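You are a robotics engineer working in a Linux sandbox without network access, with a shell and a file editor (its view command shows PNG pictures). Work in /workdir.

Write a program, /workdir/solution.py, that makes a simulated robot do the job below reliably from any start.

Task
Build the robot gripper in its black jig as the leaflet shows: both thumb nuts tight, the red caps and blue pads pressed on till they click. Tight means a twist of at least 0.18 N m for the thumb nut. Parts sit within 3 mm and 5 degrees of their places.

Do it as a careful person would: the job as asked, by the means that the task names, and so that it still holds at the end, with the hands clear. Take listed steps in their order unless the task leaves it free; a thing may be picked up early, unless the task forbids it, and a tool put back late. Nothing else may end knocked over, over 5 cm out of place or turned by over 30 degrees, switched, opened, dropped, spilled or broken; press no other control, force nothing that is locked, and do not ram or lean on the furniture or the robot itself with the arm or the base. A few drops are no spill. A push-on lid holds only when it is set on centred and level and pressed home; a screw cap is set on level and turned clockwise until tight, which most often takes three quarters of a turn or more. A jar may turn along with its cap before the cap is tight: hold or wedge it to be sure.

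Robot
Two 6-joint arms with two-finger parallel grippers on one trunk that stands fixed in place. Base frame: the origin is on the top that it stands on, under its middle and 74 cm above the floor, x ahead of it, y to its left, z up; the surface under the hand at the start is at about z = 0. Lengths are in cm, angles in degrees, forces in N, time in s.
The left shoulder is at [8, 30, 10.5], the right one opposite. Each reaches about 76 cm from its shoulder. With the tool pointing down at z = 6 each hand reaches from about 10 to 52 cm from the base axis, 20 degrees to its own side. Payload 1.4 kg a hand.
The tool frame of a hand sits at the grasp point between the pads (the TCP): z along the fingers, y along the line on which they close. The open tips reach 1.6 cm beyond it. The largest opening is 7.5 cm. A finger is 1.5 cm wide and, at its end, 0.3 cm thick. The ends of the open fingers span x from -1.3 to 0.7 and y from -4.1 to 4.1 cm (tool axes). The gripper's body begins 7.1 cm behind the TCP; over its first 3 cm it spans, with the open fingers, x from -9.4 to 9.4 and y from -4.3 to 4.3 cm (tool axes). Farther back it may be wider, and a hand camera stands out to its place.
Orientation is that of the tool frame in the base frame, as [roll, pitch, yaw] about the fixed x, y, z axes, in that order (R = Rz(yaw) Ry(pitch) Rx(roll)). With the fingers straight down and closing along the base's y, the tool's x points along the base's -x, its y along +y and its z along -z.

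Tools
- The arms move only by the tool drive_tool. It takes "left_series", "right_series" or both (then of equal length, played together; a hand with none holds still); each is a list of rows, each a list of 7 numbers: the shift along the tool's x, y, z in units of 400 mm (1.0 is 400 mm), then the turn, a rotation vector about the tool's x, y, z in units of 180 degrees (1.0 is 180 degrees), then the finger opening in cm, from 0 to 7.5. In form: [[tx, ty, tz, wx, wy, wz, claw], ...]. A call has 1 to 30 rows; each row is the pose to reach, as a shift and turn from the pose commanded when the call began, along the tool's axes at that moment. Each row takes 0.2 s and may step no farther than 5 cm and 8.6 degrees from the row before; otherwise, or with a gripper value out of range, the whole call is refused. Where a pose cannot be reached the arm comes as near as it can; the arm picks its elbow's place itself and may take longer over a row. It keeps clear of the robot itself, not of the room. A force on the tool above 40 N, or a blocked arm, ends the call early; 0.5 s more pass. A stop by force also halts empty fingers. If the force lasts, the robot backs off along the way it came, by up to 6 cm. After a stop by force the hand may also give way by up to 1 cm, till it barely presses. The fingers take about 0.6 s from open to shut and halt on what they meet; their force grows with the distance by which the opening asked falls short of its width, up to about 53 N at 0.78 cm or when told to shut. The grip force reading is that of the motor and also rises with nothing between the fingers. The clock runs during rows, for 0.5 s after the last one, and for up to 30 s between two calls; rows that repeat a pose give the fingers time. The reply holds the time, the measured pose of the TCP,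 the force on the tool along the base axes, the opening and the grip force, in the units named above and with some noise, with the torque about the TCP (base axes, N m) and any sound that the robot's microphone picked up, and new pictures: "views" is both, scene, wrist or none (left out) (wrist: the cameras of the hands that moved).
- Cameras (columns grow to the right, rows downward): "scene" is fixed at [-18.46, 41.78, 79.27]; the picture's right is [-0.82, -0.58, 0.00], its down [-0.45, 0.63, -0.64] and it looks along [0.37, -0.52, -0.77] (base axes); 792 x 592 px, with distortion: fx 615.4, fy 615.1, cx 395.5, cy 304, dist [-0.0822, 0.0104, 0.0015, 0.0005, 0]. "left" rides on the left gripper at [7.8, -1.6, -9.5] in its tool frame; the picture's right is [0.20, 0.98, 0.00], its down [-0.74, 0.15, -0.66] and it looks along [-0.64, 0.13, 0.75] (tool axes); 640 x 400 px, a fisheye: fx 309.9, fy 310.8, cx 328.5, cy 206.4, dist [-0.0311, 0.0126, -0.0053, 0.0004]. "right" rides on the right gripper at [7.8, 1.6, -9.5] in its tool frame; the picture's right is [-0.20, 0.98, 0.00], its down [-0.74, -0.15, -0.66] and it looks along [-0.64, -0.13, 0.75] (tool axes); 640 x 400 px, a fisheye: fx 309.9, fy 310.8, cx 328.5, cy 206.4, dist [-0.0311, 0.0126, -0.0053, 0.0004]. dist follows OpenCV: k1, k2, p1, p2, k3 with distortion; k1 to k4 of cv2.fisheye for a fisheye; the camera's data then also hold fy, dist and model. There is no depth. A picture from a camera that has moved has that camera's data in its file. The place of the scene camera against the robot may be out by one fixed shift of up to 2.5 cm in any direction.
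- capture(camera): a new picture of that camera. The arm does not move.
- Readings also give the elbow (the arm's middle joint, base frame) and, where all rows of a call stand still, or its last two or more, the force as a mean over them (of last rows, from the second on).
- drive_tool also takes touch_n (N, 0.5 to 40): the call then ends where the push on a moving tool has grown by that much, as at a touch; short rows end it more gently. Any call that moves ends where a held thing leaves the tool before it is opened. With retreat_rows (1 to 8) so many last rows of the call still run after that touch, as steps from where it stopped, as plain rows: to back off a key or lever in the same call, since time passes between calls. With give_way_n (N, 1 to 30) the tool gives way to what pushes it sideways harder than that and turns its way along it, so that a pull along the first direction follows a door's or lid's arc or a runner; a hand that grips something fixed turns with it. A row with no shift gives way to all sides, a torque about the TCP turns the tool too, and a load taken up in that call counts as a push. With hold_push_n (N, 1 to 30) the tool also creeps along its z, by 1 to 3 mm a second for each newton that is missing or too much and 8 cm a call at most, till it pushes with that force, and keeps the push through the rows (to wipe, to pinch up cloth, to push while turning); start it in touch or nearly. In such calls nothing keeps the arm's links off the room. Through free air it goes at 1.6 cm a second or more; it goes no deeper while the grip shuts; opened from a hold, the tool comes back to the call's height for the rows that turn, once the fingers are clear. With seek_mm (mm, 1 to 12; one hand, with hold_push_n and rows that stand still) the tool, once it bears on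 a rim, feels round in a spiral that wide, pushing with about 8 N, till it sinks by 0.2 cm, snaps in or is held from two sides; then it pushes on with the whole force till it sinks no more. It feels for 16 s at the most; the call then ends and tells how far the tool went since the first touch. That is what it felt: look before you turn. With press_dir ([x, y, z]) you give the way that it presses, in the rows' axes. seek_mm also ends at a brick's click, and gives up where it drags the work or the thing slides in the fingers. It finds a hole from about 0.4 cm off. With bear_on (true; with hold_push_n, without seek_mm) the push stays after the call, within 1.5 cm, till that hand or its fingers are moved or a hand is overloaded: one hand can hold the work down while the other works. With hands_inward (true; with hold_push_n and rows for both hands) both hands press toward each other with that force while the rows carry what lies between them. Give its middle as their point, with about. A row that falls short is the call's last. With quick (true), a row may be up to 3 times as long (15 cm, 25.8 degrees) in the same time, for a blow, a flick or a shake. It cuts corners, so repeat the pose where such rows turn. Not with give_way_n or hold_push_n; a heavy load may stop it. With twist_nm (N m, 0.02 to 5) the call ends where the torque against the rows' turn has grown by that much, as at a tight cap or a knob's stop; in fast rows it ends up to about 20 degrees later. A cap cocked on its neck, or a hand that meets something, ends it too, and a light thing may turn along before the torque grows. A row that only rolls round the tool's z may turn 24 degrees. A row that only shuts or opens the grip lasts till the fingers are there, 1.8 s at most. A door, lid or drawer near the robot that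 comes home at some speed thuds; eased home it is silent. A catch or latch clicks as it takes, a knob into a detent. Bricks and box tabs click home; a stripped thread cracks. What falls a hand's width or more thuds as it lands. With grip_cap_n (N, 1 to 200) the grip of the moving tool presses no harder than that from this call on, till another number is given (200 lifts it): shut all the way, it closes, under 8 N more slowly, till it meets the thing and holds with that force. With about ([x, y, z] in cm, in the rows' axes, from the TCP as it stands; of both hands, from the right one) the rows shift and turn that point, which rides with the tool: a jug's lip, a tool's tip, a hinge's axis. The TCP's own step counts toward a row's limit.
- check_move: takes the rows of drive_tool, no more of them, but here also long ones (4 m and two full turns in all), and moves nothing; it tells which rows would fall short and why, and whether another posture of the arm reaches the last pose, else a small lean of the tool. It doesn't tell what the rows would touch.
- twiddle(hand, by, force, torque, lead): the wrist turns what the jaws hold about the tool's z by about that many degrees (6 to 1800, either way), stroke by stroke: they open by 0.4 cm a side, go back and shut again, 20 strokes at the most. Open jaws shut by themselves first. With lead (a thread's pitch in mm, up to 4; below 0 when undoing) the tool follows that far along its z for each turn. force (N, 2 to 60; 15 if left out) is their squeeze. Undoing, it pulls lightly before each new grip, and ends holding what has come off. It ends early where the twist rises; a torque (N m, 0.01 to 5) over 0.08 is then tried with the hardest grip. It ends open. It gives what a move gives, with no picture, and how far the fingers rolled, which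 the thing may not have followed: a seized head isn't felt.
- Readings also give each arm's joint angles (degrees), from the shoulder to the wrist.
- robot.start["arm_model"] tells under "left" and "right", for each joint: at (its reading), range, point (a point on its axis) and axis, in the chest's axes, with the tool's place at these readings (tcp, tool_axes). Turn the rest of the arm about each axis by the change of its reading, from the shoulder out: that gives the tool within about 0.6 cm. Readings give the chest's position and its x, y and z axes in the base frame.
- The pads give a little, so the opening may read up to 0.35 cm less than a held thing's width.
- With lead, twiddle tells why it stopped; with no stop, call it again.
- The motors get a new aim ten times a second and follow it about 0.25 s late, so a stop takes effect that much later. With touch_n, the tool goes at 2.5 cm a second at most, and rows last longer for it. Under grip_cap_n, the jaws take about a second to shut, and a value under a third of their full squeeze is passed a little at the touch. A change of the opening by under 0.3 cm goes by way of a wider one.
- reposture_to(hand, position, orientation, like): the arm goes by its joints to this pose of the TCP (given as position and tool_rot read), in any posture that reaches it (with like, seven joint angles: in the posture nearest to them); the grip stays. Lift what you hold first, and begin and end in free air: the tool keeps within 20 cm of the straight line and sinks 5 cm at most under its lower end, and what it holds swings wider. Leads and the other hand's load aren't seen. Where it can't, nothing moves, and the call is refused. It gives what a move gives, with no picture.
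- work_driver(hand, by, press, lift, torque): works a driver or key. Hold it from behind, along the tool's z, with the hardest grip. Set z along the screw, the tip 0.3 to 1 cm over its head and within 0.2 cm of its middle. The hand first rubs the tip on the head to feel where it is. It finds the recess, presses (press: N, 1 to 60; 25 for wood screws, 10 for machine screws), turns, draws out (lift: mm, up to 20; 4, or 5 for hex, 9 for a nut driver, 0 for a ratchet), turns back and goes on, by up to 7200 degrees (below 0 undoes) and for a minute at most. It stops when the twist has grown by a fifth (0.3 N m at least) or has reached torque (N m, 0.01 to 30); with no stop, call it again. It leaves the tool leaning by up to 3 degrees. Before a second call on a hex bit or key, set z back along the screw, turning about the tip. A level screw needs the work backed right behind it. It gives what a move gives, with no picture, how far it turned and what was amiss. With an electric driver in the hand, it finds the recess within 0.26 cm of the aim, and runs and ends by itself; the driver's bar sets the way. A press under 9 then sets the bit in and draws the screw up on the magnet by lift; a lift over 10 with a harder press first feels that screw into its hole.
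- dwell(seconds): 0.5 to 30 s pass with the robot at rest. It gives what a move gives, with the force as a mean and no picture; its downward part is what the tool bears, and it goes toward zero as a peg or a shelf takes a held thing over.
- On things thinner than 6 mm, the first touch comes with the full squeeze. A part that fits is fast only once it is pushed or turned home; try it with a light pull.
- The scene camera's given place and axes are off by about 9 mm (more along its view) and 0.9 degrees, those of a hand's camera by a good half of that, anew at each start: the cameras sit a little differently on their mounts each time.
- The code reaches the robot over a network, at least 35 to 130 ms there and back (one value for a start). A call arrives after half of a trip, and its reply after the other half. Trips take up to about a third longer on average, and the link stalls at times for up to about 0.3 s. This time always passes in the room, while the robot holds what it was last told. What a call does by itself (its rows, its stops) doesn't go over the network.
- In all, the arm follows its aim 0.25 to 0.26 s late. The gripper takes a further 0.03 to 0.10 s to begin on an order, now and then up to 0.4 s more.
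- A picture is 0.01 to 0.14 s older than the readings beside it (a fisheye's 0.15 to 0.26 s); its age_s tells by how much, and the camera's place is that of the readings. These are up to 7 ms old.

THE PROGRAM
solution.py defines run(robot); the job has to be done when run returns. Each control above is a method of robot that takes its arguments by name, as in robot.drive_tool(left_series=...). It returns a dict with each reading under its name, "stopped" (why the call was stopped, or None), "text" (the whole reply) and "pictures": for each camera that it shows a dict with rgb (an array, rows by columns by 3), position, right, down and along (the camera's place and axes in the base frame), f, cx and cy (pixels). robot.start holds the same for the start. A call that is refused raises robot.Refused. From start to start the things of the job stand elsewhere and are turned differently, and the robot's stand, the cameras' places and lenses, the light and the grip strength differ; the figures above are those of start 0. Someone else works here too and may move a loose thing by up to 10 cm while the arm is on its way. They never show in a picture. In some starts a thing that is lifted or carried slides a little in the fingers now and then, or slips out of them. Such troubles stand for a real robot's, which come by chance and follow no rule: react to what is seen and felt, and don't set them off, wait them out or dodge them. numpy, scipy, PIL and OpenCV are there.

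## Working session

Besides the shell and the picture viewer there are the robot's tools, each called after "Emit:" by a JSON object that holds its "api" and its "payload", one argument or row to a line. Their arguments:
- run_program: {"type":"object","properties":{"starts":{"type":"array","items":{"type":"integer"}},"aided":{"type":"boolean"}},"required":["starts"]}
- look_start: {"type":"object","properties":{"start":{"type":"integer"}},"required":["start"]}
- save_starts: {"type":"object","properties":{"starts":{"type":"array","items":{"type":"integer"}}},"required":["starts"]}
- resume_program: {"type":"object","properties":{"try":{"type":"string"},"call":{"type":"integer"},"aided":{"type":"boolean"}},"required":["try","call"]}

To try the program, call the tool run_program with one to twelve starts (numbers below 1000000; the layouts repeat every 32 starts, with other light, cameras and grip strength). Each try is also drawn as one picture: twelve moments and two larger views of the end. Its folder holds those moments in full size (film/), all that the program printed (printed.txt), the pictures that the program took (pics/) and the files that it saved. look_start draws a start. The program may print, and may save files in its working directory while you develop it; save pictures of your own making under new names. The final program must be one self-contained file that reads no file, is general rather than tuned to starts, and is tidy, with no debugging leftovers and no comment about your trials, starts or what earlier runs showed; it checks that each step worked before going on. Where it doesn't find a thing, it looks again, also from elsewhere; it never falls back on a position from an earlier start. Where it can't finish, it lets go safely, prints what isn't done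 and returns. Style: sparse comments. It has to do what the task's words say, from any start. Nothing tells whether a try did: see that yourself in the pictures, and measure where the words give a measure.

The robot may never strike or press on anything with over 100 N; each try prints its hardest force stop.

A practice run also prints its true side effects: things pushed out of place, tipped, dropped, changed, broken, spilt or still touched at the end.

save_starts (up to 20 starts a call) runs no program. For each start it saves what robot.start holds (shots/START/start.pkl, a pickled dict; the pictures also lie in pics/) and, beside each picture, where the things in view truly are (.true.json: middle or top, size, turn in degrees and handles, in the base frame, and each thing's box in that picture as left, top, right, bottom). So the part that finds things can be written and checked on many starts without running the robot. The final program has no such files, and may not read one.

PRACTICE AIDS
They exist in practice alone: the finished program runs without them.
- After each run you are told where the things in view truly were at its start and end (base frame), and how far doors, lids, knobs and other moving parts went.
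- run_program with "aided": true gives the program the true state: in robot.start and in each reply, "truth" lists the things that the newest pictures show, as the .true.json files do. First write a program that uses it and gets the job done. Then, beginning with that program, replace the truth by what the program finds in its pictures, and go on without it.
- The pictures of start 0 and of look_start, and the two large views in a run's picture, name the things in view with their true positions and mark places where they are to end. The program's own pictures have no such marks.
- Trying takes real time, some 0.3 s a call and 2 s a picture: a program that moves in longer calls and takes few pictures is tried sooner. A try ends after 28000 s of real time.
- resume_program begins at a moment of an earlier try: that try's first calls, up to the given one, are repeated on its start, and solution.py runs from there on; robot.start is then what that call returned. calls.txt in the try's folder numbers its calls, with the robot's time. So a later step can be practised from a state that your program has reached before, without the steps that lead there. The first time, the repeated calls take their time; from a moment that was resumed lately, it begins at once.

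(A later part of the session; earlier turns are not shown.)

```bash
cd /workdir && cat src/j_handle.py
```

```text
# ---------------------------------------------------------------- handling parts

GIVE = 0.09    # how far the arm yields to each newton
PINCH = shift(z=TIP - 0.35)


def nearest_twin(kind, pose, like):
    if GRIPS[kind][0][1] is None:
        return pose @ turn(2, yaw_of(like) - yaw_of(pose))
    return min(twins(kind, pose), key=lambda twin: abs(wrap(yaw_of(twin) - yaw_of(like))))


def lowest_tip(arm):
    return apply(arm.tool, [(x, y * (arm.width / 2 + 0.2), TIP) for x in (-0.6, 0.6) for y in (-1, 1)])[:, 2].min()


class Handler(Scout):
    """Fetches parts, by way of a free spot on the table where no single grasp will do."""

    def __init__(self, robot):
        super().__init__(robot)
        self.tried = Counter()

    def stock(self, kind):
        return [t for t in self.bench.loose if t.kind == kind]

    def direct_ways(self, things, seat):
        """Ways to carry one of these things straight to its seat: cost, arm, grasp and thing."""
        ways = []
        for grasp in grasps(things[0].kind):
            if ways and min(ways)[0] < grasp.cost + 2.5:
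                break
            for arm in self.arms:
                put = to_leave(arm, grasp, seat)
                for thing in things if put else ():
                    take = to_take(arm, grasp, thing.pose, [thing])
                    if take:
                        cost = take[0] + 2 * put[0] + grasp.cost + arm.resting / 2 + 2 * self.tried[arm, grasp]
                        ways.append((cost + 9 * (thing.quality < 0.5), len(ways), arm, grasp, thing))
        return sorted(ways)

    def rough_ways(self, things):
        """Ways to get hold of one of these things at all."""
        ways = []
        for least in (0.7, 0.1):
            for grasp in grasps(things[0].kind, True):
                if len(ways) > 12 and min(ways)[0] < grasp.cost + 2.5 or len(ways) > 80:
                    break
                for arm, thing in product(self.arms, things):
                    take = to_take(arm, grasp, thing.pose, [thing], least)
                    if take:
                        ways.append((take[0] + grasp.cost + 3 * self.tried[arm, grasp], len(ways), arm, grasp, thing))
            if ways:
                break
        return sorted(ways)

    def sight(self, view, thing):
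        """Finds a thing anew under the hovering hand, and trims the arm to the table there."""
        if thing.kind == "pin":
            return self.sight_pin(view, thing)
        self.bench.last_seen = spot = apply(thing.pose, thing.shape.points.mean(0))
        view.find_parts()
        kinds = ("left finger", "right finger") if "finger" in thing.kind else (thing.kind,)
        fits = [view.search(kind, spot) for kind in kinds] + [view.fit_loose(thing.kind, thing.pose)]
        seen = max(filter(None, fits), key=lambda t: t.quality, default=None)
        self.bench.loose[:] = [t for t in self.bench.loose if t is not thing]
        if seen is None or seen.fit.support < 0.6 or seen.quality < 0.42:
            raise Trouble("the %s is not where it was" % thing.kind)
        print(" seen %.2f %.2f" % (seen.quality, seen.fit.support), end="")  #DBG
        view.note(seen, surely=True)
        if seen.kind != thing.kind:
            raise Trouble("that was the other finger")
        view.arm.trim = seen.pose @ inv(view.camera @ seen.fit.pose)
        return seen

    def sight_pin(self, view, pin):
        self.bench.loose[:] = [t for t in self.bench.loose if t.kind != "pin"]
        rack = self.sight(view, max(self.stock("rack"), key=lambda t: t.quality))
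        pin = min(self.stock("pin"), key=lambda t: norm(t.pose[:3, 3] - pin.pose[:3, 3]))
        camera = view.arm.trim @ view.camera
        fit = Fit(view.picture, pin.shape, inv(camera) @ pin.pose, sure(0.08, 0.08, 0.03, 1, 1, 0.1),
                  view.blockers()[:1] + [(rack.shape, rack.fit.pose, -0.02)], (5, 3))
        print(" pin %.2f" % fit.support, end="")  #DBG
        if fit.support > 0.45:
            pin.pose = flat(*apply(camera @ fit.pose, (0, 0, 2.4))[:2], 0, pin.pose[2, 3])
        return pin

    def look_for(self, kind):
        """Searches round the place where a part was last seen, then everywhere."""
        cells, spot = self.table_cells(), self.bench.last_seen
        wanted = ["rack" if kind == "pin" else kind]
        for reach in (13, 200):
            weights = 1.0 * (norm(cells - spot, axis=1) < reach)
            for arm in sorted(self.arms, key=lambda a: norm(a.foot - spot) + 15 * a.resting):
                if self.missing(wanted):
                    self.park(arm.other)
                    self.survey(arm, cells, weights, lambda: not self.missing(wanted))
            if self.stock(kind):
                return
        raise Trouble("no %s is to be found" % kind)

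    def touch_down(self, arm):
        """Feels for the table with the fingertips and trims the arm's height to it."""
        arm.move(shift(z=0.45 - lowest_tip(arm)) @ arm.tool)
        arm.press(3)
        print(" touch %.2f" % lowest_tip(arm), end="")  #DBG
        if abs(lowest_tip(arm)) > 0.55:
            raise Trouble("a fingertip landed on something")
        arm.trim = shift(z=-lowest_tip(arm)) @ arm.trim
        arm.rise(3 * GIVE + 0.1)

    def pick(self, arm, grasp, thing):
        kind, upright = thing.kind, thing.kind == "pin"
        print("\n%s %s p%d r%d s%d w%.1f" % (kind, arm.name, grasp.pitch, grasp.roll, grasp.skew, grasp.width), thing.centre[:2].round(), end="")  #DBG
        self.tried[arm, grasp] += 1
        self.park(arm.other)
        aimed = to_take(arm, grasp, thing.pose, [thing], 0.1)[1]
        arm.travel(backed(aimed @ grasp.tool, HOVER, upright), grasp.wide, look=True)
        thing = self.sight(View(arm), thing)
        pose = nearest_twin(kind, thing.pose, aimed)
        tool, hover = pose @ grasp.tool, arm.tool
        if norm(to_vec(inv(aimed) @ pose) / (1, 1, 1, 8, 8, 8)) > 1.2 or not strain(arm, tool, grasp.wide, [thing], 2, upright, 0.05):
            self.tried[arm, grasp] -= 0.7
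            raise Trouble("the %s lies otherwise than was thought" % kind)
        try:
            arm.settle(backed(tool, 1.9, upright), 0.12)
            self.take_hold(arm, grasp, thing, tool)
        finally:
            if not arm.held:
                arm.grip(grasp.wide)
            arm.rise(2.0 if upright else 0.7)
            arm.move(hover)

    def take_hold(self, arm, grasp, thing, tool):
        if grasp.tips < 1:
            arm.move(backed(tool, 0.45 - grasp.tips, False))
            self.touch_down(arm)
        arm.settle(tool, 0.1, 4)
        if grasp.roll:
            narrow = max(grasp.width + 0.4, (grasp.wide + grasp.width) / 2 - 0.3)
            arm.move(shift(z=(narrow - grasp.wide) / 2 * abs(tool[2, 1])) @ tool, opening=narrow)
        slip = to_vec(inv(tool) @ arm.tool) * (1, 0, 1, 0, 1, 0)
        arm.grip(0)
        print(" width %.2f" % arm.width, end="")  #DBG
        if thing.kind == "pin":
            self.bench.emptied.append(thing.pose[:3, 3])
            self.bench.loose.remove(thing)
        if not -0.4 < arm.width - grasp.width < (1.0 if grasp.skew or grasp.roll else 0.2):
            raise Trouble("the jaws missed the %s" % thing.kind)
        self.bench.loose[:] = [t for t in self.bench.loose if t is not thing]
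        arm.held = Thing(thing.kind, inv(grasp.square @ from_vec(slip)))
        arm.held.width = grasp.width

    def feel_held(self, view):
        """Finds how the held part lies between the jaws; returns the angle by which it has swung there."""
        arm, held = view.arm, view.arm.held
        back, jaws, slack = inv(arm.mount), view.blockers()[:1], carried(PINCH, held.pose)

        def fit(slide, swing, *sigmas):
            start = back @ PINCH @ shift(z=slide) @ turn(1, swing) @ inv(PINCH) @ held.pose
            prior = np.linalg.inv(slack @ np.diag(np.square(sigmas)) @ slack.T)
            return Fit(view.picture, held.shape, start, prior, jaws, (8, 5, 3, 2), back @ held.pose)

        firm = fit(0, 0, 0.12, 0.04, 0.1, 0.6, 1.0, 0.6)
        slid = max((fit(z, a, 0.2, 0.05, 0.4, 0.8, 12, 0.8) for z in (0, 0.4) for a in (0, -10, 10, -22, 22)),
                   key=lambda f: f.support * f.seen)
        best = slid if slid.support > firm.support + 0.06 and slid.seen > 0.8 * firm.seen else firm
        moved = to_vec(inv(PINCH) @ arm.mount @ best.pose @ inv(held.pose) @ PINCH)
        print(" held %.2f %.2f" % (firm.support, slid.support), moved[[0, 2, 4]], end="")  #DBG
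        held.pose = arm.mount @ best.pose
        return moved[4]

    def free_spot(self, arm, grasp, thing, seat):
        """A pose on the table where this grasp can leave a thing, if possible one from which it gets to its seat."""
        cells, others = self.table_cells(), [t for t in self.bench.loose if t is not thing] + [self.bench.jig]
        plates = [Thing("jig", self.cal.stand @ shift(6, y)) for y in (30, -30)]
        for plate in plates:
            plate.shape = FOOT_PLATE
        free = np.min([t.shape.distance(apply(inv(t.pose), cells)) for t in others + plates] + [self.bench.distance(cells) - 3], 0)
        spots = cells[(free > min(thing.shape.radius, 4) + 1) & (cells[:, 1] > -25)]
        awkward = abs(cdist(spots[:, :2], [a.foot[:2] for a in self.arms]) - 30)
        order = np.argsort(awkward[:, arm.index] + 0.5 * awkward[:, 1 - arm.index] + self.rng.uniform(0, 12, len(spots)))
        options = []
        for spot in spots[np.tile(order[:60], 3)]:
            pose = flat(*spot[:2], self.rng.uniform(0, 360)) @ shift(*-thing.shape.centre[:2])
            put = gap_to(others + plates, thing.shape, pose) > 1.6 and to_leave(arm, grasp, pose)
            if put:
                ways = self.direct_ways([Thing(thing.kind, pose, 1.0)], seat)
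                options.append((put[0] + (ways[0][0] if ways else 99), put[1]))
                if sum(cost < 99 for cost, _ in options) > 4:
                    break
        if not options:
            raise Trouble("no free spot for the %s" % thing.kind)
        return easiest(options)

    def put_down(self, arm, grasp, pose):
        held = arm.held
        print("\n  put down", pose[:2, 3].round(), end="")  #DBG
        arm.travel(shift(z=HOVER) @ pose @ grasp.square, look=True)
        view = View(arm)
        view.find_parts()
        if gap_to(self.bench.loose, held.shape, pose) < 0.7:
            raise Trouble("the spot for the %s is taken" % held.kind)
        self.feel_held(view)
        tool = pose @ inv(held.pose)
        tool = tool if arm.solve(tool, 1) is not None and arm.solve(shift(z=HOVER) @ tool, 1) is not None else pose @ grasp.square
        arm.move(shift(z=1.5) @ tool)
        arm.move(shift(z=0.6) @ tool)
        arm.press(3, 8)
        arm.rise(2 * GIVE)
        self.bench.loose.append(Thing(held.kind, on_table(arm.tool @ held.pose), 0.55))
        self.let_go(arm, max(grasp.free, arm.width + 1))

    def set_aside(self, arm, grasp, seat):
        for _ in range(3):
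            with suppress(Trouble):
                if arm.held:
                    self.put_down(arm, grasp, self.free_spot(arm, grasp, arm.held, seat)[1])

    def let_go(self, arm, opening):
        arm.held = None
        arm.grip(opening)
        arm.rise(HOVER)

    def relay(self, things, seat):
        """Moves one of these things to a spot from which it can be carried straight to its seat."""
        plans = []
        for cost, _, arm, grasp, thing in self.rough_ways(things)[:8]:
            with suppress(Trouble):
                onward, pose = self.free_spot(arm, grasp, thing, seat)
                plans.append((cost + onward / 2, arm, grasp, thing, pose))
                if onward < 99:
                    break
        if not plans:
            self.bench.loose[:] = [t for t in self.bench.loose if t not in things]
            raise Trouble("the %s cannot be reached" % things[0].kind)
        _, arm, grasp, thing, pose = easiest(plans)
        try:
            self.pick(arm, grasp, thing)
            self.put_down(arm, grasp, pose)
        finally:
            self.set_aside(arm, grasp, seat)

    def way_to(self, kind, seat):
        """The arm, grasp and thing with which to fill a seat."""
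        if not self.stock(kind):
            self.look_for(kind)
        for _ in range(3):
            ways = self.direct_ways(self.stock(kind), seat)
            if ways:
                return ways[0][2:]
            self.relay(self.stock(kind), seat)
        raise Trouble("the %s cannot be brought to its place" % kind)
```

```bash
cd /workdir && cat src/k_build.py devsrc/log.py exp/e10.py
```

```text
# ---------------------------------------------------------------- the job

# How far above its seat a part first meets what it goes onto.
ENTRY = {"palm": 0.6, "left finger": 0.85, "right finger": 0.85, "pin": 1.0, "link": 2.3, "cover": 1.65,
         "nut": 0.4, "pad": 1.3, "cap": 0.9}
COUNTS = {"palm": 1, "left finger": 1, "right finger": 1, "pin": 4, "link": 4, "cover": 1, "nut": 2, "pad": 2, "cap": 4}
THREAD = 0.48    # how far a nut goes down as it is turned
LEAD = 0.1
TIGHT = 0.34     # the twist aimed at; the readings are a tenth or so out


class NutHand:
    """Turns a nut about its stud in strokes, over the span of yaws that the arm has there."""

    WIDE = 3.3

    def __init__(self, arm, nut):
        self.arm, self.nut, self.sunk = arm, nut, 0.0
        out = nut.pose[:2, 3] - arm.foot[:2]
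        yaws = deg(np.arctan2(out[1], out[0])) + np.arange(-125, 126, 5)
        runs, count = ndimage.label([bool(strain(arm, self.at(a), self.WIDE, arm.bench.built, 1.5)) for a in yaws])
        span = yaws[runs == 1 + np.argmax(np.bincount(runs)[1:])] if count else [0]
        self.first, self.last = min(span[-1], span[0] + 205), span[0]

    def at(self, yaw, above=0.0):
        x, y, z = self.nut.pose[:3, 3]
        return flat(x, y, yaw, max(z - self.sunk, JIG[2, 3] + 3.25) + above) @ grasps("nut")[0].square

    def sweep(self, end, above=0.0, **how):
        start = self.last - 40 + (yaw_of(self.arm.tool @ DOWN) - self.last + 40) % 360
        way = [self.arm.solve(self.at(a, above), 0.3) for a in np.linspace(start, end, int(abs(end - start) / 4) + 2)[1:]]
        if any(q is None for q in way):
            raise Trouble("the nut is out of reach")
        return self.arm.play(way, **how)

    def nip_up(self):
        """Turns on in small steps; returns the twist that was last held."""
        twists = [0.0, 0.0]
        for yaw in np.arange(self.first - 4, max(self.last, self.first - 100), -4):
            self.sweep(yaw)
            twists.append(self.arm.reply[self.arm.name + "_torque"][2])
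            if min(twists[-2:]) >= TIGHT:
                break
        print(" nip", np.array(twists[2:]), end="")  #DBG
        return min(twists[-2:])

    def screw_down(self):
        arm, snug, twist, turned = self.arm, False, 0.0, 0.0
        self.sweep(self.first, 1.4)
        while twist < TIGHT and turned < 8 * 360:
            arm.settle(self.at(self.first), 0.1, 3)
            arm.grip(0, grip_cap_n=200 if snug else 20)
            if abs(arm.width - 2.45) > 0.3:
                raise Trouble("the jaws missed the nut")
            turned += self.first - self.last
            self.sunk = LEAD * turned / 360
            if snug:
                twist = self.nip_up()
                snug = twist > TIGHT / 2
            else:
                snug = bool(self.sweep(self.last, twist_nm=0.2))
            print(" %d" % turned, arm.heard, end="")  #DBG
            arm.grip(self.WIDE)
            self.sweep(self.first if twist < TIGHT else self.first - 30)
        return twist


class Builder(Handler):
    def part(self, kind, n=0):
        return [t for t in self.bench.built if t.kind == kind][n]

    def post(self, n):
        return self.part(("right finger", "left finger")[n % 2]).pose @ shift(*both(POSTS)[n])

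    def seat(self, kind, n):
        """Where the nth part of a kind is set, given how the earlier ones lie."""
        if kind == "palm":
            return JIG @ shift(0, PALM_Y)
        if "finger" in kind:
            return JIG @ shift(*both([KNUCKLE])[kind == "left finger"])
        palm = self.part("palm").pose
        if kind == "pin":
            return palm @ shift(*both(HOLES)[n], 0.35)
        if kind == "link":
            a, b = self.part("pin", n).pose[:2, 3], self.post(n)[:2, 3]
            return flat(*(a + b) / 2, deg(np.arctan2(*(b - a)[::-1])) - 90, palm[2, 3] + 1.4)
        if kind == "cover":
            return palm @ shift(z=2.42)
        if kind == "nut":
            return palm @ shift(*both([STUD])[n], 3.25 + THREAD)
        return self.post(n) @ (shift(0, BLADE_Y, 0.6) if kind == "pad" else shift(z=2.4))

    def sight_jig(self, view):
        fit = view.learn_jig()
        view.arm.trim = JIG @ inv(view.camera @ fit.pose) if fit else np.eye(4)
        print(" jig %.2f" % fit.support if fit else " NOJIG", end="")  #DBG

    def push_home(self, arm, tool):
        """Presses the held part onto its seat, feeling round if it catches; returns whether it went home."""
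        kind, arm.heard = arm.held.kind, ""
        snaps = kind in ("pad", "cap")
        for force, seek in (4, 0), *[(12, 0)] * snaps, (8, 3), (6 + 10 * snaps, 0), (8, 4), (8 + 12 * snaps, 0):
            stop = arm.press(force, 8, **({"seek_mm": seek} if seek else {}))
            left = arm.tool[2, 3] - tool[2, 3]
            print(" %d/%d" % (force, seek), arm.tool[:3, 3] - tool[:3, 3], arm.heard, end="")  #DBG
            home = "snap" in arm.heard or force == 20 and left < 0.1 if snaps else left < min(0.35, ENTRY[kind] / 2)
            if home:
                break
        arm.rise(GIVE * (force - 1) * (not stop))
        return home

    def insert(self, arm, grasp, seat):
        held, entry = arm.held, ENTRY[arm.held.kind]
        hover = entry + 1.1 + held.shape.radius / 5
        aimed = to_leave(arm, grasp, seat)[1]
        arm.travel(shift(z=hover) @ aimed @ inv(held.pose), look=True)
        for attempt in range(4):
            view = View(arm)
            swung = self.feel_held(view)
            self.sight_jig(view)
            tool = aimed @ inv(held.pose)
            if not strain(arm, tool, grasp.free, (), hover, True, 0.3):
                raise Trouble("the %s lies askew in the hand" % held.kind)
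            if abs(swung) < 5 or attempt > 1:
                arm.creep(shift(z=entry) @ tool)
                if self.push_home(arm, tool):
                    return tool
                arm.rise(hover - (arm.tool[2, 3] - tool[2, 3]))
            arm.move(shift(z=hover) @ tool, look=True)
        raise Trouble("the %s does not go into its place" % held.kind)

    def confirm(self, view, thing):
        """Checks in a picture that a part sits in its place, and notes just how."""
        self.sight_jig(view)
        camera = view.arm.trim @ view.camera
        fit = Fit(view.picture, thing.shape, inv(camera) @ thing.pose, sure(0.16, 0.16, 0.08, 0.6, 0.6, 1.6),
                  view.blockers(self.bench.built, 0.05), (6, 3, 2))
        pose = camera @ fit.pose
        print(" check %.2f %.0f" % (fit.support, fit.seen), to_vec(inv(thing.pose) @ pose), end="")  #DBG
        thing.pose = flat(*pose[:2, 3], yaw_of(pose), thing.pose[2, 3])
        self.bench.built.append(thing)

    def install(self, kind, n):
        seat = self.seat(kind, n)
        arm, grasp, thing = self.way_to(kind, seat)
        try:
            self.pick(arm, grasp, thing)
            tool = self.insert(arm, grasp, seat)
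        except Trouble:
            self.set_aside(arm, grasp, seat)
            raise
        arm.held = None
        arm.grip(grasp.free)
        arm.move(shift(z=HOVER) @ tool, look=True)
        self.confirm(View(arm), Thing(kind, seat))

    def tighten(self, n):
        nut = self.part("nut", n)
        hand = max((NutHand(arm, nut) for arm in self.arms), key=lambda h: min(h.first - h.last, 150) - 40 * h.arm.resting)
        arm = hand.arm
        print("\ntighten", arm.name, hand.first - hand.last, end="")  #DBG
        if hand.first - hand.last < 30:
            raise Trouble("the nut cannot be turned")
        self.park(arm.other)
        arm.travel(hand.at(hand.first - 30, 1.4), hand.WIDE, look=True)
        self.sight_jig(View(arm))
        try:
            twist = hand.screw_down()
        finally:
            arm.grip(hand.WIDE, grip_cap_n=200)
            arm.rise(2.5, look=True)
        view = View(arm)
        self.sight_jig(view)
        seated = shift(z=self.part("palm").pose[2, 3] + 3.25 - nut.pose[2, 3]) @ nut.pose
        seen = inv(arm.trim @ view.camera) @ seated
        fits = [Fit(view.picture, nut.shape, seen @ shift(z=z), sure(0.05, 0.05, 0.4, 0.5, 0.5, 0.1), view.blockers(), (5, 3)) for z in (0, THREAD)]
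        height = (inv(seen) @ max(fits, key=lambda f: f.support).pose)[2, 3]
        print(" twist %.2f height %.2f %.2f %.2f" % (twist, height, fits[0].support, fits[1].support), end="")  #DBG
        nut.pose = shift(z=np.clip(height, 0, THREAD)) @ seated
        if twist < TIGHT or height > 0.6 * THREAD:
            raise Trouble("the nut is not down and tight")

    def persist(self, step, *what):
        self.tried.clear()
        for _ in range(9):
            try:
                return step(*what)
            except Trouble as trouble:
                last = trouble
                print(" TROUBLE", trouble, end="")  #DBG
        raise last

    def build(self, steps):
        """Works through the list of steps, taking each off it once it is done."""
        while steps:
            kind, n = steps[0]
            self.persist(self.tighten, n) if kind == "tight nut" else self.persist(self.install, kind, n)
            steps.pop(0)
            checkpoint(self, kind)  #DBG

    def stand_back(self):
        for arm in self.arms:
            with suppress(Trouble):
                self.park(arm)


def leaflet_steps():
    steps = []
    for kind, count in COUNTS.items():
        for n in range(count):
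            steps += [(kind, n)] + [("tight nut", n)] * (kind == "nut")
    return steps


# ================================================================ dev harness
import pickle, time, traceback, os
LOG = dict(calls=[], fits=[], views=[], notes=[])
class Tap:
    def __init__(s, robot):
        s.robot, s.start, s.Refused, s.n = robot, robot.start, robot.Refused, 0
    def __getattr__(s, name):
        def call(**kw):
            t = time.time(); r = getattr(s.robot, name)(**kw); s.n += 1
            for cam, p in (r.get("pictures") or {}).items(): p["tag"] = (s.n, cam)
            LOG["calls"].append((s.n, name, kw, {k: v for k, v in r.items() if k != "pictures"}, time.time() - t))
            return r
        return call
_pi, _fi, _vi = Picture.__init__, Fit.__init__, View.__init__
def pinit(s, p): _pi(s, p); s.tag = p.get("tag", (0, None))
def finit(s, picture, shape, pose, *a, **k):
    _fi(s, picture, shape, pose, *a, **k)
    t = s.trace; kind = next((n for n, x in SHAPES.items() if x is shape), "jaws")
    w = t.match(t.moved(s.pose), 0.8)[1] if hasattr(t, "offsets") else np.zeros(len(t.p))
    LOG["fits"].append((picture.tag, kind, s.pose, s.support, s.seen, t.pixels(s.pose).astype(np.float32), w.astype(np.float16)))
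def vinit(s, arm):
    _vi(s, arm); LOG["views"].append((s.picture.tag, s.state, arm.width, s.cal.x.copy(), arm.held and (arm.held.kind, arm.held.pose)))
Picture.__init__, Fit.__init__, View.__init__ = pinit, finit, vinit
np.set_printoptions(precision=2, suppress=True, linewidth=200)
def harness(robot, body):
    tap = Tap(robot); t0 = time.time()
    import contextlib
    with open("dbg.txt", "w") as f, contextlib.redirect_stdout(f):
        try: res = body(tap)
        except Exception: res = traceback.format_exc()[-500:]
        print("\nRESULT", res)
    print(res, end="")
    print(" calls", tap.n, "cpu %.0f real %.0f" % (time.process_time(), time.time() - t0), "sim", LOG["calls"] and LOG["calls"][-1][3].get("time"))
    pickle.dump(LOG, open("log.pkl", "wb"))

Thing.__getstate__ = lambda t: {k: v for k, v in t.__dict__.items() if k not in ("fit", "shape")}
def _tset(t, d): t.__dict__.update(d); t.shape = SHAPES[t.kind]
Thing.__setstate__ = _tset
Arm.__getstate__ = lambda a: {k: v for k, v in a.__dict__.items() if k not in ("robot", "reply")}
Scout.__getstate__ = lambda a: {k: v for k, v in a.__dict__.items() if k not in ("robot",)}
import sys, io, types
class _P(pickle.Pickler):
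    def persistent_id(s, o): return o.__name__ if isinstance(o, type) and globals().get(o.__name__) is o and o.__module__ == __name__ else None
class _U(pickle.Unpickler):
    def persistent_load(s, n): return globals()[n]
def checkpoint(s, name=""):
    n = s.robot.n + getattr(s, "n0", 0); s.n_at = n; print(" @%d" % n, end="")
    if hasattr(s, "tried"): s.tried.clear()
    pic, s.lens_picture = s.lens_picture, Picture.__new__(Picture); s.lens_picture.lens = pic.lens
    _P(open("ck_%d.pkl" % n, "wb")).dump(s); s.lens_picture = pic
    LOG["notes"].append((n, "ck", name)); LOG["x"], LOG["cov"], LOG["leaflet"] = s.cal.x, s.cal.cov, s.bench.leaflet.pose
def restore(robot, cls):
    if robot.start["time"] == 0: return None
    s = _U(open(open("/workdir/resume.txt").read().strip(), "rb")).load(); s.__class__ = cls
    s.robot, s.n0 = robot, s.n_at
    for a in s.arms: a.robot = robot; a.note(robot.start)
    return s
WANTED=["palm","left finger","right finger","rack","cover"]+["link"]*4+["nut","pad"]*2+["cap"]*4
def body(robot):
    s=restore(robot,Builder)
    if s is None:
        s=Builder(robot);s.steps=leaflet_steps();s.get_ready(WANTED);checkpoint(s)
    try: s.build(s.steps)
    except Trouble as t: return "GAVE UP %s %s"%(s.steps[0],t)
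    finally: s.stand_back()
    return "DONE"
def run(robot): harness(robot,body)
```

```bash
cd /workdir && cat fake.py rp.py sf.py t_why.py t_rough.py dev.py mm.py
```

```text
from geom import *
import pickle,time,json
np.set_printoptions(precision=2,suppress=True,linewidth=200)
class Fake:
    """kinematics only"""
    class Refused(Exception): pass
    def __init__(s,n):
        s.start=pickle.load(open(f'/workdir/shots/{n}/start.pkl','rb'));s.state=dict(s.start);s.rows=0
    def drive_tool(s,views=None,**kw):
        for h in ('left','right'):
            if h+'_series' in kw:
                R=np.array(kw[h+'_series']);s.rows+=len(R);P=[np.eye(4)]+[from_vec(r[:6]*(40,40,40,180,180,180)) for r in R]
                d=np.array([to_vec(inv(a)@b) for a,b in zip(P,P[1:])]);assert norm(d[:,:3],axis=1).max()<5 and norm(d[:,3:],axis=1).max()<8.6,d
                T=read_pose(s.state,h)@P[-1];s.state={**s.state,h+'_position':list(T[:3,3]),h+'_tool_rot':list(Rotation.from_matrix(T[:3,:3]).as_euler('xyz',degrees=True)),h+'_grip_width':R[-1,6]}
        return s.state
from geom import *
import pickle,json,glob,os,time,sys
np.set_printoptions(precision=2,suppress=True,linewidth=200)
def loadpic(fn):
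    d=json.load(open(fn[:-4]+'.json')); d['rgb']=cv2.imread(fn)[:,:,::-1].copy(); return d
class Run:
    def __init__(s,name):
        s.dir=name if os.path.isdir(name) else sorted(glob.glob(f'/workdir/runs/{name}'))[-1]
        s.log=pickle.load(open(s.dir+'/log.pkl','rb'))
        files=sorted((f for f in glob.glob(s.dir+'/pics/*.png') if not os.path.basename(f).startswith('000')),key=lambda f:int(os.path.basename(f).split('_')[0]))
        s.files={}
        tags=[]
        for n,name,kw,r,t in s.log['calls']:
            if name=='capture': tags.append((n,kw['camera']))
            elif kw.get('views')=='wrist': tags+= [(n,h) for h in ('left','right') if h+'_series' in kw]
        files=files[len(files)-len(tags):]
        s.files=dict(zip(tags,files)); s.calls={c[0]:c for c in s.log['calls']}
    def pic(s,tag): return loadpic(s.files[tag])
    def scout(s):
        class R: pass
        r=R(); r.start=dict(s.log['calls'][0][3]); r.start['pictures']={c:loadpic(f'{s.dir}/pics/000_{c}.png') for c in ('scene','left','right') if os.path.exists(f'{s.dir}/pics/000_{c}.png')}
        sc=Scout(r); sc.cal.adopt(s.log['x']); sc.cal.cov=s.log['cov']; sc.cal.prior=np.linalg.inv(sc.cal.cov); sc.cal.mean=sc.cal.x.copy(); return sc
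    def view(s,sc,k):
        tag,state,width,x,held=s.log['views'][k]
        arm=sc.arms[state[0]]; rep=dict(s.calls[tag[0]][3]); rep['pictures']={tag[1]:s.pic(tag)}
        arm.note(rep); arm.other.note(rep); arm.lash=state[2]; arm.held=held and Thing(*held)
        v=View(arm); v.tag=tag; return v
def sheet(ims,cols,fn='v/a.png'):
    H=max(i.shape[0] for i in ims);W=max(i.shape[1] for i in ims)
    ims=[cv2.copyMakeBorder(np.ascontiguousarray(i),0,H-i.shape[0],0,W-i.shape[1],0) for i in ims]
    while len(ims)%cols: ims.append(np.zeros_like(ims[0]))
    cv2.imwrite(fn,np.vstack([np.hstack(ims[i:i+cols]) for i in range(0,len(ims),cols)])[:,:,::-1])
import geom
Thing.__setstate__=lambda t,d:(t.__dict__.update(d),setattr(t,'shape',SHAPES[t.kind])) and None
class _U(pickle.Unpickler):
    def persistent_load(s,n): return getattr(geom,n,None) or geom.Scout
def cks(name):
    d=sorted(glob.glob(f'/workdir/runs/{name}'))[-1]
    return sorted(glob.glob(d+'/ck_*.pkl'),key=lambda f:int(f.split('_')[-1][:-4]))
def ck(name,k=0): return _U(open(cks(name)[k],'rb')).load()
WANTED=["palm","left finger","right finger","rack","cover"]+["link"]*4+["nut","pad"]*2+["cap"]*4
# sf.py run callA callB ... : show fits drawn over the pictures of these calls (local call numbers)
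from rp import *
def drawn(r,tag,scale=2,kinds=None,crop=None):
    im=r.pic(tag)['rgb']; im=cv2.resize(im,None,fx=scale,fy=scale,interpolation=cv2.INTER_CUBIC)
    txt=[]
    for t,kind,pose,sup,seen,uv,w in r.log['fits']:
        if t==tag and (kinds is None or kind in kinds):
            for p,ww in zip(uv,w):
                cv2.circle(im,tuple(int(x) for x in np.round((p+.5)*scale-.5)),1,(0,255,0) if ww>.5 else (255,0,255),-1)
            txt.append('%s %.2f'%(kind,sup))
    if crop: x0,y0,x1,y1=[int(c*scale) for c in crop]; im=im[y0:y1,x0:x1].copy()
    cv2.putText(im,'%s %s'%(tag[0],' '.join(txt[-4:])),(4,14),0,.5,(255,255,0),1)
    return im
if __name__=='__main__':
    r=Run(sys.argv[1])
    if len(sys.argv)==2:
        for tag in r.files: print(tag[0],tag[1][0],[(k,round(s,2)) for t,k,p,s,*_ in r.log['fits'] if t==tag][-3:])
    else:
        tags=[t for a in sys.argv[2:] for t in r.files if t[0]==int(a)]
        sheet([drawn(r,t,2,crop=(130,0,530,330)) for t in tags],2)
from rp import *
def load(n):
    s=ck('009_start%d'%n); s.bench.emptied=[]
    s.bench.loose[:]=[Thing(*t) for t in pickle.load(open('runs/009_start%d/redet.pkl'%n,'rb')) if t[0]!='pin']
    s.bench.fill_rack(next(t for t in s.bench.loose if t.kind=='rack')); return s
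def why(arm,tool,opening,but):
    q, above = arm.solve(tool, -99), arm.solve(backed(tool,HOVER,False), -99)
    sl=min(arm.chain.slack(q),arm.chain.slack(above))
    if sl<2.5: return sl-2.5,'ik%.0f'%sl
    around=arm.surroundings(arm.other.rest); r={}
    for j in (q,above):
        balls=arm.balls(j,opening); own,hand,moving=balls[:7],balls[13:],balls[2:]
        for k,v in (('bounds',(arm.bench.BOUNDS.distance(moving[:,:3])-moving[:,3])),('leaf',(arm.bench.leaflet.shape.distance(apply(inv(arm.bench.leaflet.pose),moving[:,:3]))-moving[:,3])),('around',(cdist(moving[:,:3],around[:,:3])-moving[:,3:]-around[:,3]).min(1)),('self',(cdist(hand[:,:3],own[:,:3])-hand[:,3:]-own[:,3]).min(1)),('table',.8+(balls[12:25,2]-balls[12:25,3]))):
            r[k]=min(r.get(k,(9,0)),(v.min(),v.argmin()))
    r['gap']=.52+gap_to(arm.bench.near(tool[:3,3],14,but)+[arm.bench.jig],jaw_shape(round(opening,1)),tool),0
    k=min(r,key=r.get); return 100+r[k][0],'%s%.1f/%d'%(k,*r[k])
if __name__=='__main__':
  for n in map(int,sys.argv[1:]):
    s=load(n); print(n,'leaflet',s.bench.leaflet.pose[:2,3],yaw_of(s.bench.leaflet.pose).round(),'feet',[a.foot[:2] for a in s.arms],'pole',s.cal.stand[:2,3])
    for th in s.bench.loose:
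        if th.kind=='rack' or any(to_take(a,g,th.pose,[th]) for g in grasps(th.kind) for a in s.arms): continue
        out=[]
        for g in grasps(th.kind,True):
            for a in s.arms:
                b=to_take(a,g,th.pose,[th],0.6)
                if b: out.append((round(b[0]+g.cost,1),a.name[0],g.width,g.pitch,g.roll,g.skew))
            if len(out)>=20: break
        print('  ',th.kind,th.centre[:2].round(1),yaw_of(th.pose).round(),len(out),[str(o).replace('np.float64','') for o in sorted(out)[:1]])
        for a in s.arms if not out else ():
            b=max((why(a,tw@g.tool,g.wide,[th])+(g.width,g.pitch,g.roll,g.skew) for g in grasps(th.kind,True) if g.wide<=7.5 for tw in twins(th.kind,th.pose)))
            d=th.centre-a.foot; print('     ',a.name,'r%.1f'%norm(d[:2]),'rel%.0f'%wrap(yaw_of(th.pose)-deg(np.arctan2(d[1],d[0])),180),b[1:])
from fake import *
import sys
from rp import ck
NAME={'gripper palm':'palm','left gripper finger':'left finger','right gripper finger':'right finger','pivot pin':'pin','finger link':'link','palm cover':'cover','finger pad':'pad','pin cap':'cap','thumb nut':'nut'}
def world(n,cls=Scout):
    r=Fake(n); s=cls(r)
    s.find_jig()
    for a in s.arms: s.choose_rest(a)
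    T=json.load(open(f'shots/{n}/pics/000_scene.true.json'))['things']
    for x in T: s.bench.loose.append(Thing(NAME[x['name']],s.cal.stand@flat(*x['centre'][:2],x['yaw'],x['foot_top_z'][0])@shift(*-SHAPES[NAME[x['name']]].centre[:2]),1))
    return s
if __name__=='__main__':
  for n in map(int,sys.argv[1:]):
    try: s=world(n)
    except Exception as e: print(n,'nojig'); continue
    for th in s.bench.loose:
        if any(to_take(a,g,th.pose,[th]) for g in grasps(th.kind) for a in s.arms): continue
        t=time.time(); out=[]
        for g in grasps(th.kind,True):
            for a in s.arms:
                b=to_take(a,g,th.pose,[th],0.6)
                if b: out.append((round(b[0]+g.cost,1),a.name[0],g.width,g.pitch,g.roll,g.skew))
            if len(out)>=20: break
        print(n,th.kind,th.centre[:2].round(),len(out),[tuple(float(x) if not isinstance(x,str) else x for x in o) for o in sorted(out)[:2]],'%.0fs'%(time.time()-t))
import pickle,json
from geom_old import *
np.set_printoptions(precision=2,suppress=True,linewidth=200)
def ortho(rgb,lens,cam,F,xr,yr,ppc):
    """picture of plane z=0 of frame F; image up=+y of F, right=+x"""
    xs=np.arange(xr[0],xr[1],1/ppc);ys=np.arange(yr[1],yr[0],-1/ppc)
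    X,Y=np.meshgrid(xs,ys);P=np.stack([X,Y,0*X],-1)
    uv=lens.project(apply(inv(cam)@F,P)).astype(np.float32)
    return cv2.remap(rgb,uv,None,cv2.INTER_CUBIC)
def grid(im,xr,yr,ppc,step=1,col=(0,255,0)):
    im=im.copy()
    for x in np.arange(np.ceil(xr[0]),xr[1],step):
        for y in np.arange(np.ceil(yr[0]),yr[1],step):
            cv2.circle(im,(int(round((x-xr[0])*ppc)),int(round((yr[1]-y)*ppc))),1,col,-1)
        cv2.putText(im,'%g'%x,(int((x-xr[0])*ppc)-5,12),0,.35,col,1)
    for y in np.arange(np.ceil(yr[0]),yr[1],step): cv2.putText(im,'%g'%y,(0,int((yr[1]-y)*ppc)+4),0,.35,col,1)
    return im
def sheet(ims,cols,fn='v/a.png'):
    H=max(i.shape[0] for i in ims);W=max(i.shape[1] for i in ims)
    ims=[cv2.copyMakeBorder(np.ascontiguousarray(i),0,H-i.shape[0],0,W-i.shape[1],0) for i in ims]
    while len(ims)%cols: ims.append(np.zeros_like(ims[0]))
    cv2.imwrite(fn,np.vstack([np.hstack(ims[i:i+cols]) for i in range(0,len(ims),cols)])[:,:,::-1])
def draw(pic,traces,scale=3,box=None,pad=25):
    if box is None:
        uv=np.vstack([t.uv for t in traces]+[np.zeros((0,2))]); 
        if len(uv)==0: uv=np.array([[300,180],[340,220]])
        lo=np.maximum(uv.min(0)-pad,0).astype(int);hi=(uv.max(0)+pad).astype(int);box=(*lo,*hi)
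    x0,y0,x1,y1=box
    im=cv2.resize(pic.rgb[y0:y1,x0:x1],None,fx=scale,fy=scale,interpolation=cv2.INTER_CUBIC)
    for t in traces:
        w=t.match(np.zeros(len(t.uv)),.8)[1] if hasattr(t,'offsets') else np.ones(len(t.uv))
        for (u,v),k in zip(t.uv,w):
            cv2.circle(im,(int(((u-x0+.5)*scale-.5)*8),int(((v-y0+.5)*scale-.5)*8)),6,(0,255,0) if k>.4 else (255,0,255),-1,cv2.LINE_AA,3)
    return im
import sys,cv2,numpy as np
# usage: mm.py out cols scale rot180 files...
out,cols,sc,rot=sys.argv[1],int(sys.argv[2]),float(sys.argv[3]),int(sys.argv[4])
ims=[]
for f in sys.argv[5:]:
    im=cv2.imread(f)
    if rot: im=im[::-1,::-1].copy()
    im=cv2.resize(im,None,fx=sc,fy=sc,interpolation=cv2.INTER_CUBIC if sc>1 else cv2.INTER_AREA)
    cv2.putText(im,f.split('/')[-1][:-4],(5,18),0,0.6,(0,255,255),2)
    ims.append(im)
H=max(i.shape[0] for i in ims);W=max(i.shape[1] for i in ims)
ims=[cv2.copyMakeBorder(i,0,H-i.shape[0],0,W-i.shape[1],0) for i in ims]
while len(ims)%cols: ims.append(np.zeros_like(ims[0]))
cv2.imwrite(out,np.vstack([np.hstack(ims[i:i+cols]) for i in range(0,len(ims),cols)]))
```

```bash
cd /workdir && for d in runs/016_start*; do echo "=== $d"; cut -c1-420 $d/dbg.txt | head -16; done; ls runs | tail -30; df -h . | tail -1; du -sh runs
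```

```text
=== runs/016_start0
 @36
palm left p8 r0 s0 w5.0 [-22. -19.] seen 0.62 0.70 touch -0.02 width 4.95 held 0.69 0.69 [ 0.04  0.   -0.14] jig 0.82 creep [-0.04 -0.06  0.04] 4/0 [-0.01 -0.    0.01]  jig 0.71 check 0.70 264 [ 0.01 -0.01  0.02  0.03 -0.44  0.14] @61
left finger left p8 r0 s0 w1.6 [-33.  -2.] TROUBLE the left finger is not where it was
left finger right p15 r0 s0 w1.6 [-25.  -5.] seen 0.66 0.74 touch 0.04 width 1.56 held 0.72 0.72 [-0.06 -0.12 -0.27] jig 0.83 creep [-0.06 -0.03 -0.05] 4/0 [-0.03 -0.03  0.03]  NOJIG check 0.73 254 [-0.06 -0.05  0.    0.02  0.18  0.21] @90
right finger right p-15 r0 s0 w1.6 [-23.  11.] seen 0.56 0.64 touch 0.02 width 1.56 held 0.67 0.67 [ 0.1   0.04 -0.5 ] jig 0.85 creep [ 0.06 -0.02  0.07] 4/0 [ 0.01  0.01 -0.07]  NOJIG check 0.68 268 [ 0.01 -0.05 -0.08  0.67 -0.56  0.63] @116
pin right p0 r0 s0 w0.8 [23.  5.] seen 0.68 0.78 pin 0.72 width 0.66 held 0.51 0.53 [-0.04 -0.03  0.34] jig 0.85 creep [ 0.02 -0.14  0.05] creep [-0.01  0.05  0.14] 4/0 [-0.02  0.03 -0.07]  jig 0.85 check 0.73 25 [-0.03  0.07 -0.    0.1   0.09  0.03] @138
pin right p0 r0 s0 w0.8 [19.  5.] seen 0.64 0.76 pin 0.76 width 0.66 held 0.57 0.63 [ 0.15  0.45 -8.28] jig 0.85 held 0.58 0.65 [-0.01  0.11  9.37] jig 0.85 held 0.52 0.45 [ 0.01  0.   -0.02] jig 0.85 creep [ 0.06 -0.01  0.13] 4/0 [-0.03 -0.08 -0.73]  jig 0.85 check 0.67 26 [-0.03  0.04 -0.    0.04  0.1  -0.01] @156
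pin right p0 r0 s0 w0.8 [16.  5.] seen 0.57 0.75 pin 0.75 width 0.66 held 0.66 0.55 [-0.03 -0.01  0.16] jig 0.85 creep [-0.03 -0.03  0.15] 4/0 [-0.01 -0.03  0.3 ]  jig 0.84 check 0.69 25 [ 0.01 -0.04 -0.01  0.01  0.03  0.01] @173
pin right p0 r0 s0 w0.8 [12.  5.] seen 0.49 0.75 pin 0.77 width 0.66 held 0.51 0.54 [ 0.02 -0.    0.16] jig 0.85 creep [ 0.   -0.08 -0.06] creep [-0.08  0.04  0.21] 4/0 [-0.11  0.04  0.92]  8/3 [-0.09  0.09  0.84]  6/0 [-0.09  0.09  0.85]  8/4 [-0.11  0.04  0.83]  8/0 [-0.11  0.05  0.83]  held 0.68 0.72 [0.01 0.01 0.11] jig 0.84 creep [-0.05 -0.03  0.12] 4/0 [-0.02 -0.01  0.69]  8/3 [ 0.04  0.09 -0.23]  jig 0.85 chec
link right p0 r0 s0 w1.6 [ 12. -16.] seen 0.68 0.76 touch 0.01 width 1.52 held 0.76 0.75 [ 0.01 -0.05 -0.57] jig 0.85 creep [0.1  0.01 0.1 ] creep [-0.09  0.    0.17] 4/0 [-0.16 -0.1   0.16]  jig 0.85 check 0.81 94 [-0.03 -0.08 -0.01  0.19 -0.11 -0.11] @234
link right p15 r0 s0 w1.6 [10. 13.] seen 0.72 0.81 touch -0.05 width 1.52 held 0.76 0.76 [ 0.02 -0.04 -0.37] jig 0.84 creep [-0.13 -0.05  0.12] creep [ 0.07 -0.07  0.21] creep [ 0.05 -0.02  0.09] 4/0 [ 0.02 -0.03  0.3 ]  jig 0.84 check 0.83 81 [ 0.05 -0.    0.03  0.27  0.03 -0.21] @264
link right p-8 r0 s0 w1.6 [26. -7.] seen 0.73 0.82 touch 0.02 width 1.52 held 0.78 0.77 [ 0.02 -0.04 -0.64] jig 0.85 creep [-0.03 -0.02  0.04] 4/0 [-0.05 -0.    0.19]  jig 0.82 check 0.82 97 [-0.07 -0.04 -0.    0.14 -0.09 -0.08] @283
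RESULT ~^^^^^^^^^^^^^^^^^^^^^^^^^^^^^^^^^^^^
  File "solution.py", line 722, in gap_to
    shape.distance(apply(inv(between), thing.shape.p)).min()]
    ~~~~~~~~~~~~~~~~~~~~~~~~~~~~~~~~~~~~~~~~~~~~~~~~~~~~~~^^
=== runs/016_start10
 @33
palm left p0 r0 s0 w5.0 [-21. -24.] seen 0.63 0.71 touch -0.05 width 4.97
   [stop stopped in row 9 (left hand): the held thing left the tool; the commanded pose is now the measured one]
   [LOST [ -2.9  -16.36   0.  ] 12.769506736859178 0.0 ] TROUBLE the palm slipped out of the hand
palm left p0 r0 s0 w5.0 [-18. -24.] seen 0.55 0.64 touch -0.05 width 4.97 held 0.63 0.62 [ 0.07 -0.07 -0.6 ] jig 0.80 creep [-0.05  0.03  0.16] 4/0 [-0.   -0.01  0.  ]  jig 0.71 check 0.67 293 [ 0.02 -0.02  0.03 -0.11 -0.45  0.25] @72
RESULT ~^^^^^^^^^^^^^^^^^^^^^^^^^^^^^^^^^^^^
  File "solution.py", line 722, in gap_to
    shape.distance(apply(inv(between), thing.shape.p)).min()]
    ~~~~~~~~~~~~~~~~~~~~~~~~~~~~~~~~~~~~~~~~~~~~~~~~~~~~~~^^
    return umr_minimum(a, axis, None, out, keepdims, initial, where)
ValueError: zero-size array to reduction operation minimum which has no identity

=== runs/016_start11
 @31
palm left p8 r0 s0 w5.0 [-14.  -4.] seen 0.61 0.71 touch -0.04 width 4.96 held 0.67 0.67 [ 0.06 -0.06  0.06] jig 0.83 creep [ 0.06 -0.09 -0.04] creep [-0.15  0.07 -0.07] creep [ 0.13 -0.07  0.39] 4/0 [0.29 0.02 0.2 ]  jig 0.74 check 0.44 287 [-0.17  0.08  0.21 -0.37 -0.93  0.43] @63
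RESULT ~^^^^^^^^^^^^^^^^^^^^^^^^^^^^^^^^^^^^
  File "solution.py", line 722, in gap_to
    shape.distance(apply(inv(between), thing.shape.p)).min()]
    ~~~~~~~~~~~~~~~~~~~~~~~~~~~~~~~~~~~~~~~~~~~~~~~~~~~~~~^^
    return umr_minimum(a, axis, None, out, keepdims, initial, where)
ValueError: zero-size array to reduction operation minimum which has no identity

=== runs/016_start15
 @31
palm left p0 r0 s0 w5.0 [-27.   5.] seen 0.65 0.74 touch -0.06 width 4.96 held 0.67 0.67 [ 0.05 -0.08 -0.18] jig 0.84 creep [-0.04  0.06 -0.03] creep [ 0.06 -0.11 -0.03] creep [-0.05 -0.    0.17] 4/0 [-0.02  0.07 -0.02]  jig 0.73 check 0.68 291 [ 0.03  0.05  0.02  0.21 -0.28 -0.04] @64
RESULT ~^^^^^^^^^^^^^^^^^^^^^^^^^^^^^^^^^^^^
  File "solution.py", line 722, in gap_to
    shape.distance(apply(inv(between), thing.shape.p)).min()]
    ~~~~~~~~~~~~~~~~~~~~~~~~~~~~~~~~~~~~~~~~~~~~~~~~~~~~~~^^
    return umr_minimum(a, axis, None, out, keepdims, initial, where)
ValueError: zero-size array to reduction operation minimum which has no identity

=== runs/016_start19
=== runs/016_start2
 @29
palm right p0 r0 s0 w5.0 [-17.  -9.] seen 0.63 0.71 touch 0.03 width 4.97 held 0.70 0.70 [ 0.02 -0.04  0.17] jig 0.83 creep [-0.1  -0.04  0.1 ] creep [ 0.06 -0.07 -0.04] creep [-0.12  0.13  0.29] 4/0 [-0.06  0.1  -0.08]  jig 0.71 check 0.66 268 [-0.02  0.05  0.02  0.31  0.24 -0.41] @62
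RESULT ~^^^^^^^^^^^^^^^^^^^^^^^^^^^^^^^^^^^^
  File "solution.py", line 722, in gap_to
    shape.distance(apply(inv(between), thing.shape.p)).min()]
    ~~~~~~~~~~~~~~~~~~~~~~~~~~~~~~~~~~~~~~~~~~~~~~~~~~~~~~^^
    return umr_minimum(a, axis, None, out, keepdims, initial, where)
ValueError: zero-size array to reduction operation minimum which has no identity

=== runs/016_start20
=== runs/016_start24
 @31
RESULT ~^^^^^^^^^^^^^^^^^^^^^^^^^^^^^^^^^^^^
  File "solution.py", line 722, in gap_to
    shape.distance(apply(inv(between), thing.shape.p)).min()]
    ~~~~~~~~~~~~~~~~~~~~~~~~~~~~~~~~~~~~~~~~~~~~~~~~~~~~~~^^
    return umr_minimum(a, axis, None, out, keepdims, initial, where)
ValueError: zero-size array to reduction operation minimum which has no identity

=== runs/016_start30
 @29
palm right p0 r0 s0 w5.0 [-13. -20.] seen 0.64 0.72 touch -0.04 width 4.99 held 0.71 0.71 [-0.03 -0.01 -2.32] jig 0.84 creep [ 0.06 -0.13 -0.03] creep [-0.04  0.1   0.14] creep [ 0.13 -0.06  0.22] 4/0 [-0.    0.1  -0.05]  jig 0.75 check 0.70 261 [0.03 0.06 0.   0.34 0.54 0.05] @62
left finger left p22 r0 s0 w1.6 [-22.  -8.] seen 0.65 0.73 touch -0.05 width 1.55 held 0.76 0.76 [-0.04 -0.09 -0.65] jig 0.84 creep [-0.07 -0.06 -0.11] creep [-0.01  0.03 -0.17] 4/0 [-0.05  0.04  0.07]  NOJIG check 0.76 250 [-0.02  0.02  0.03  0.15  0.06  0.17] @90
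RESULT ~^^^^^^^^^^^^^^^^^^^^^^^^^^^^^^^^^^^^
  File "solution.py", line 722, in gap_to
    shape.distance(apply(inv(between), thing.shape.p)).min()]
    ~~~~~~~~~~~~~~~~~~~~~~~~~~~~~~~~~~~~~~~~~~~~~~~~~~~~~~^^
    return umr_minimum(a, axis, None, out, keepdims, initial, where)
ValueError: zero-size array to reduction operation minimum which has no identity

=== runs/016_start31
 @29
RESULT ~^^^^^^^^^^^^^^^^^^^^^^^^^^^^^^^^^^^^
  File "solution.py", line 722, in gap_to
    shape.distance(apply(inv(between), thing.shape.p)).min()]
    ~~~~~~~~~~~~~~~~~~~~~~~~~~~~~~~~~~~~~~~~~~~~~~~~~~~~~~^^
    return umr_minimum(a, axis, None, out, keepdims, initial, where)
ValueError: zero-size array to reduction operation minimum which has no identity

=== runs/016_start5
 @28
palm right p0 r0 s0 w5.0 [-16. -18.] seen 0.64 0.72 touch -0.03 width 4.97 held 0.70 0.70 [ 0.08 -0.05  0.31] jig 0.83 creep [ 0.02 -0.    0.12] 4/0 [ 0.05  0.05 -0.01]  jig 0.73 check 0.69 276 [ 0.05  0.06  0.03  0.38  0.12 -0.06] @49
left finger right p15 r0 s0 w1.6 [-35.   3.] seen 0.62 0.72 touch -0.04 width 1.53 held 0.70 0.70 [ 0.    0.1  -0.44] jig 0.81 creep [0.03 0.02 0.07] 4/0 [ 0.04 -0.02  0.09]  NOJIG check 0.70 250 [-0.06 -0.03  0.07  0.14  0.27  0.09] @72
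RESULT ~^^^^^^^^^^^^^^^^^^^^^^^^^^^^^^^^^^^^
  File "solution.py", line 722, in gap_to
    shape.distance(apply(inv(between), thing.shape.p)).min()]
    ~~~~~~~~~~~~~~~~~~~~~~~~~~~~~~~~~~~~~~~~~~~~~~~~~~~~~~^^
    return umr_minimum(a, axis, None, out, keepdims, initial, where)
ValueError: zero-size array to reduction operation minimum which has no identity

=== runs/016_start7
009_start10
009_start11
009_start15
009_start19
009_start2
009_start20
009_start24
009_start30
009_start31
009_start5
009_start7
010_start0
011_start0
012_start0
013_start0
014_start0
015_start2
015_start5
016_start0
016_start10
016_start11
016_start15
016_start19
016_start2
016_start20
016_start24
016_start30
016_start31
016_start5
016_start7
/dev/vda        252G  3.5G   78G   5% /
1.2G	runs
```

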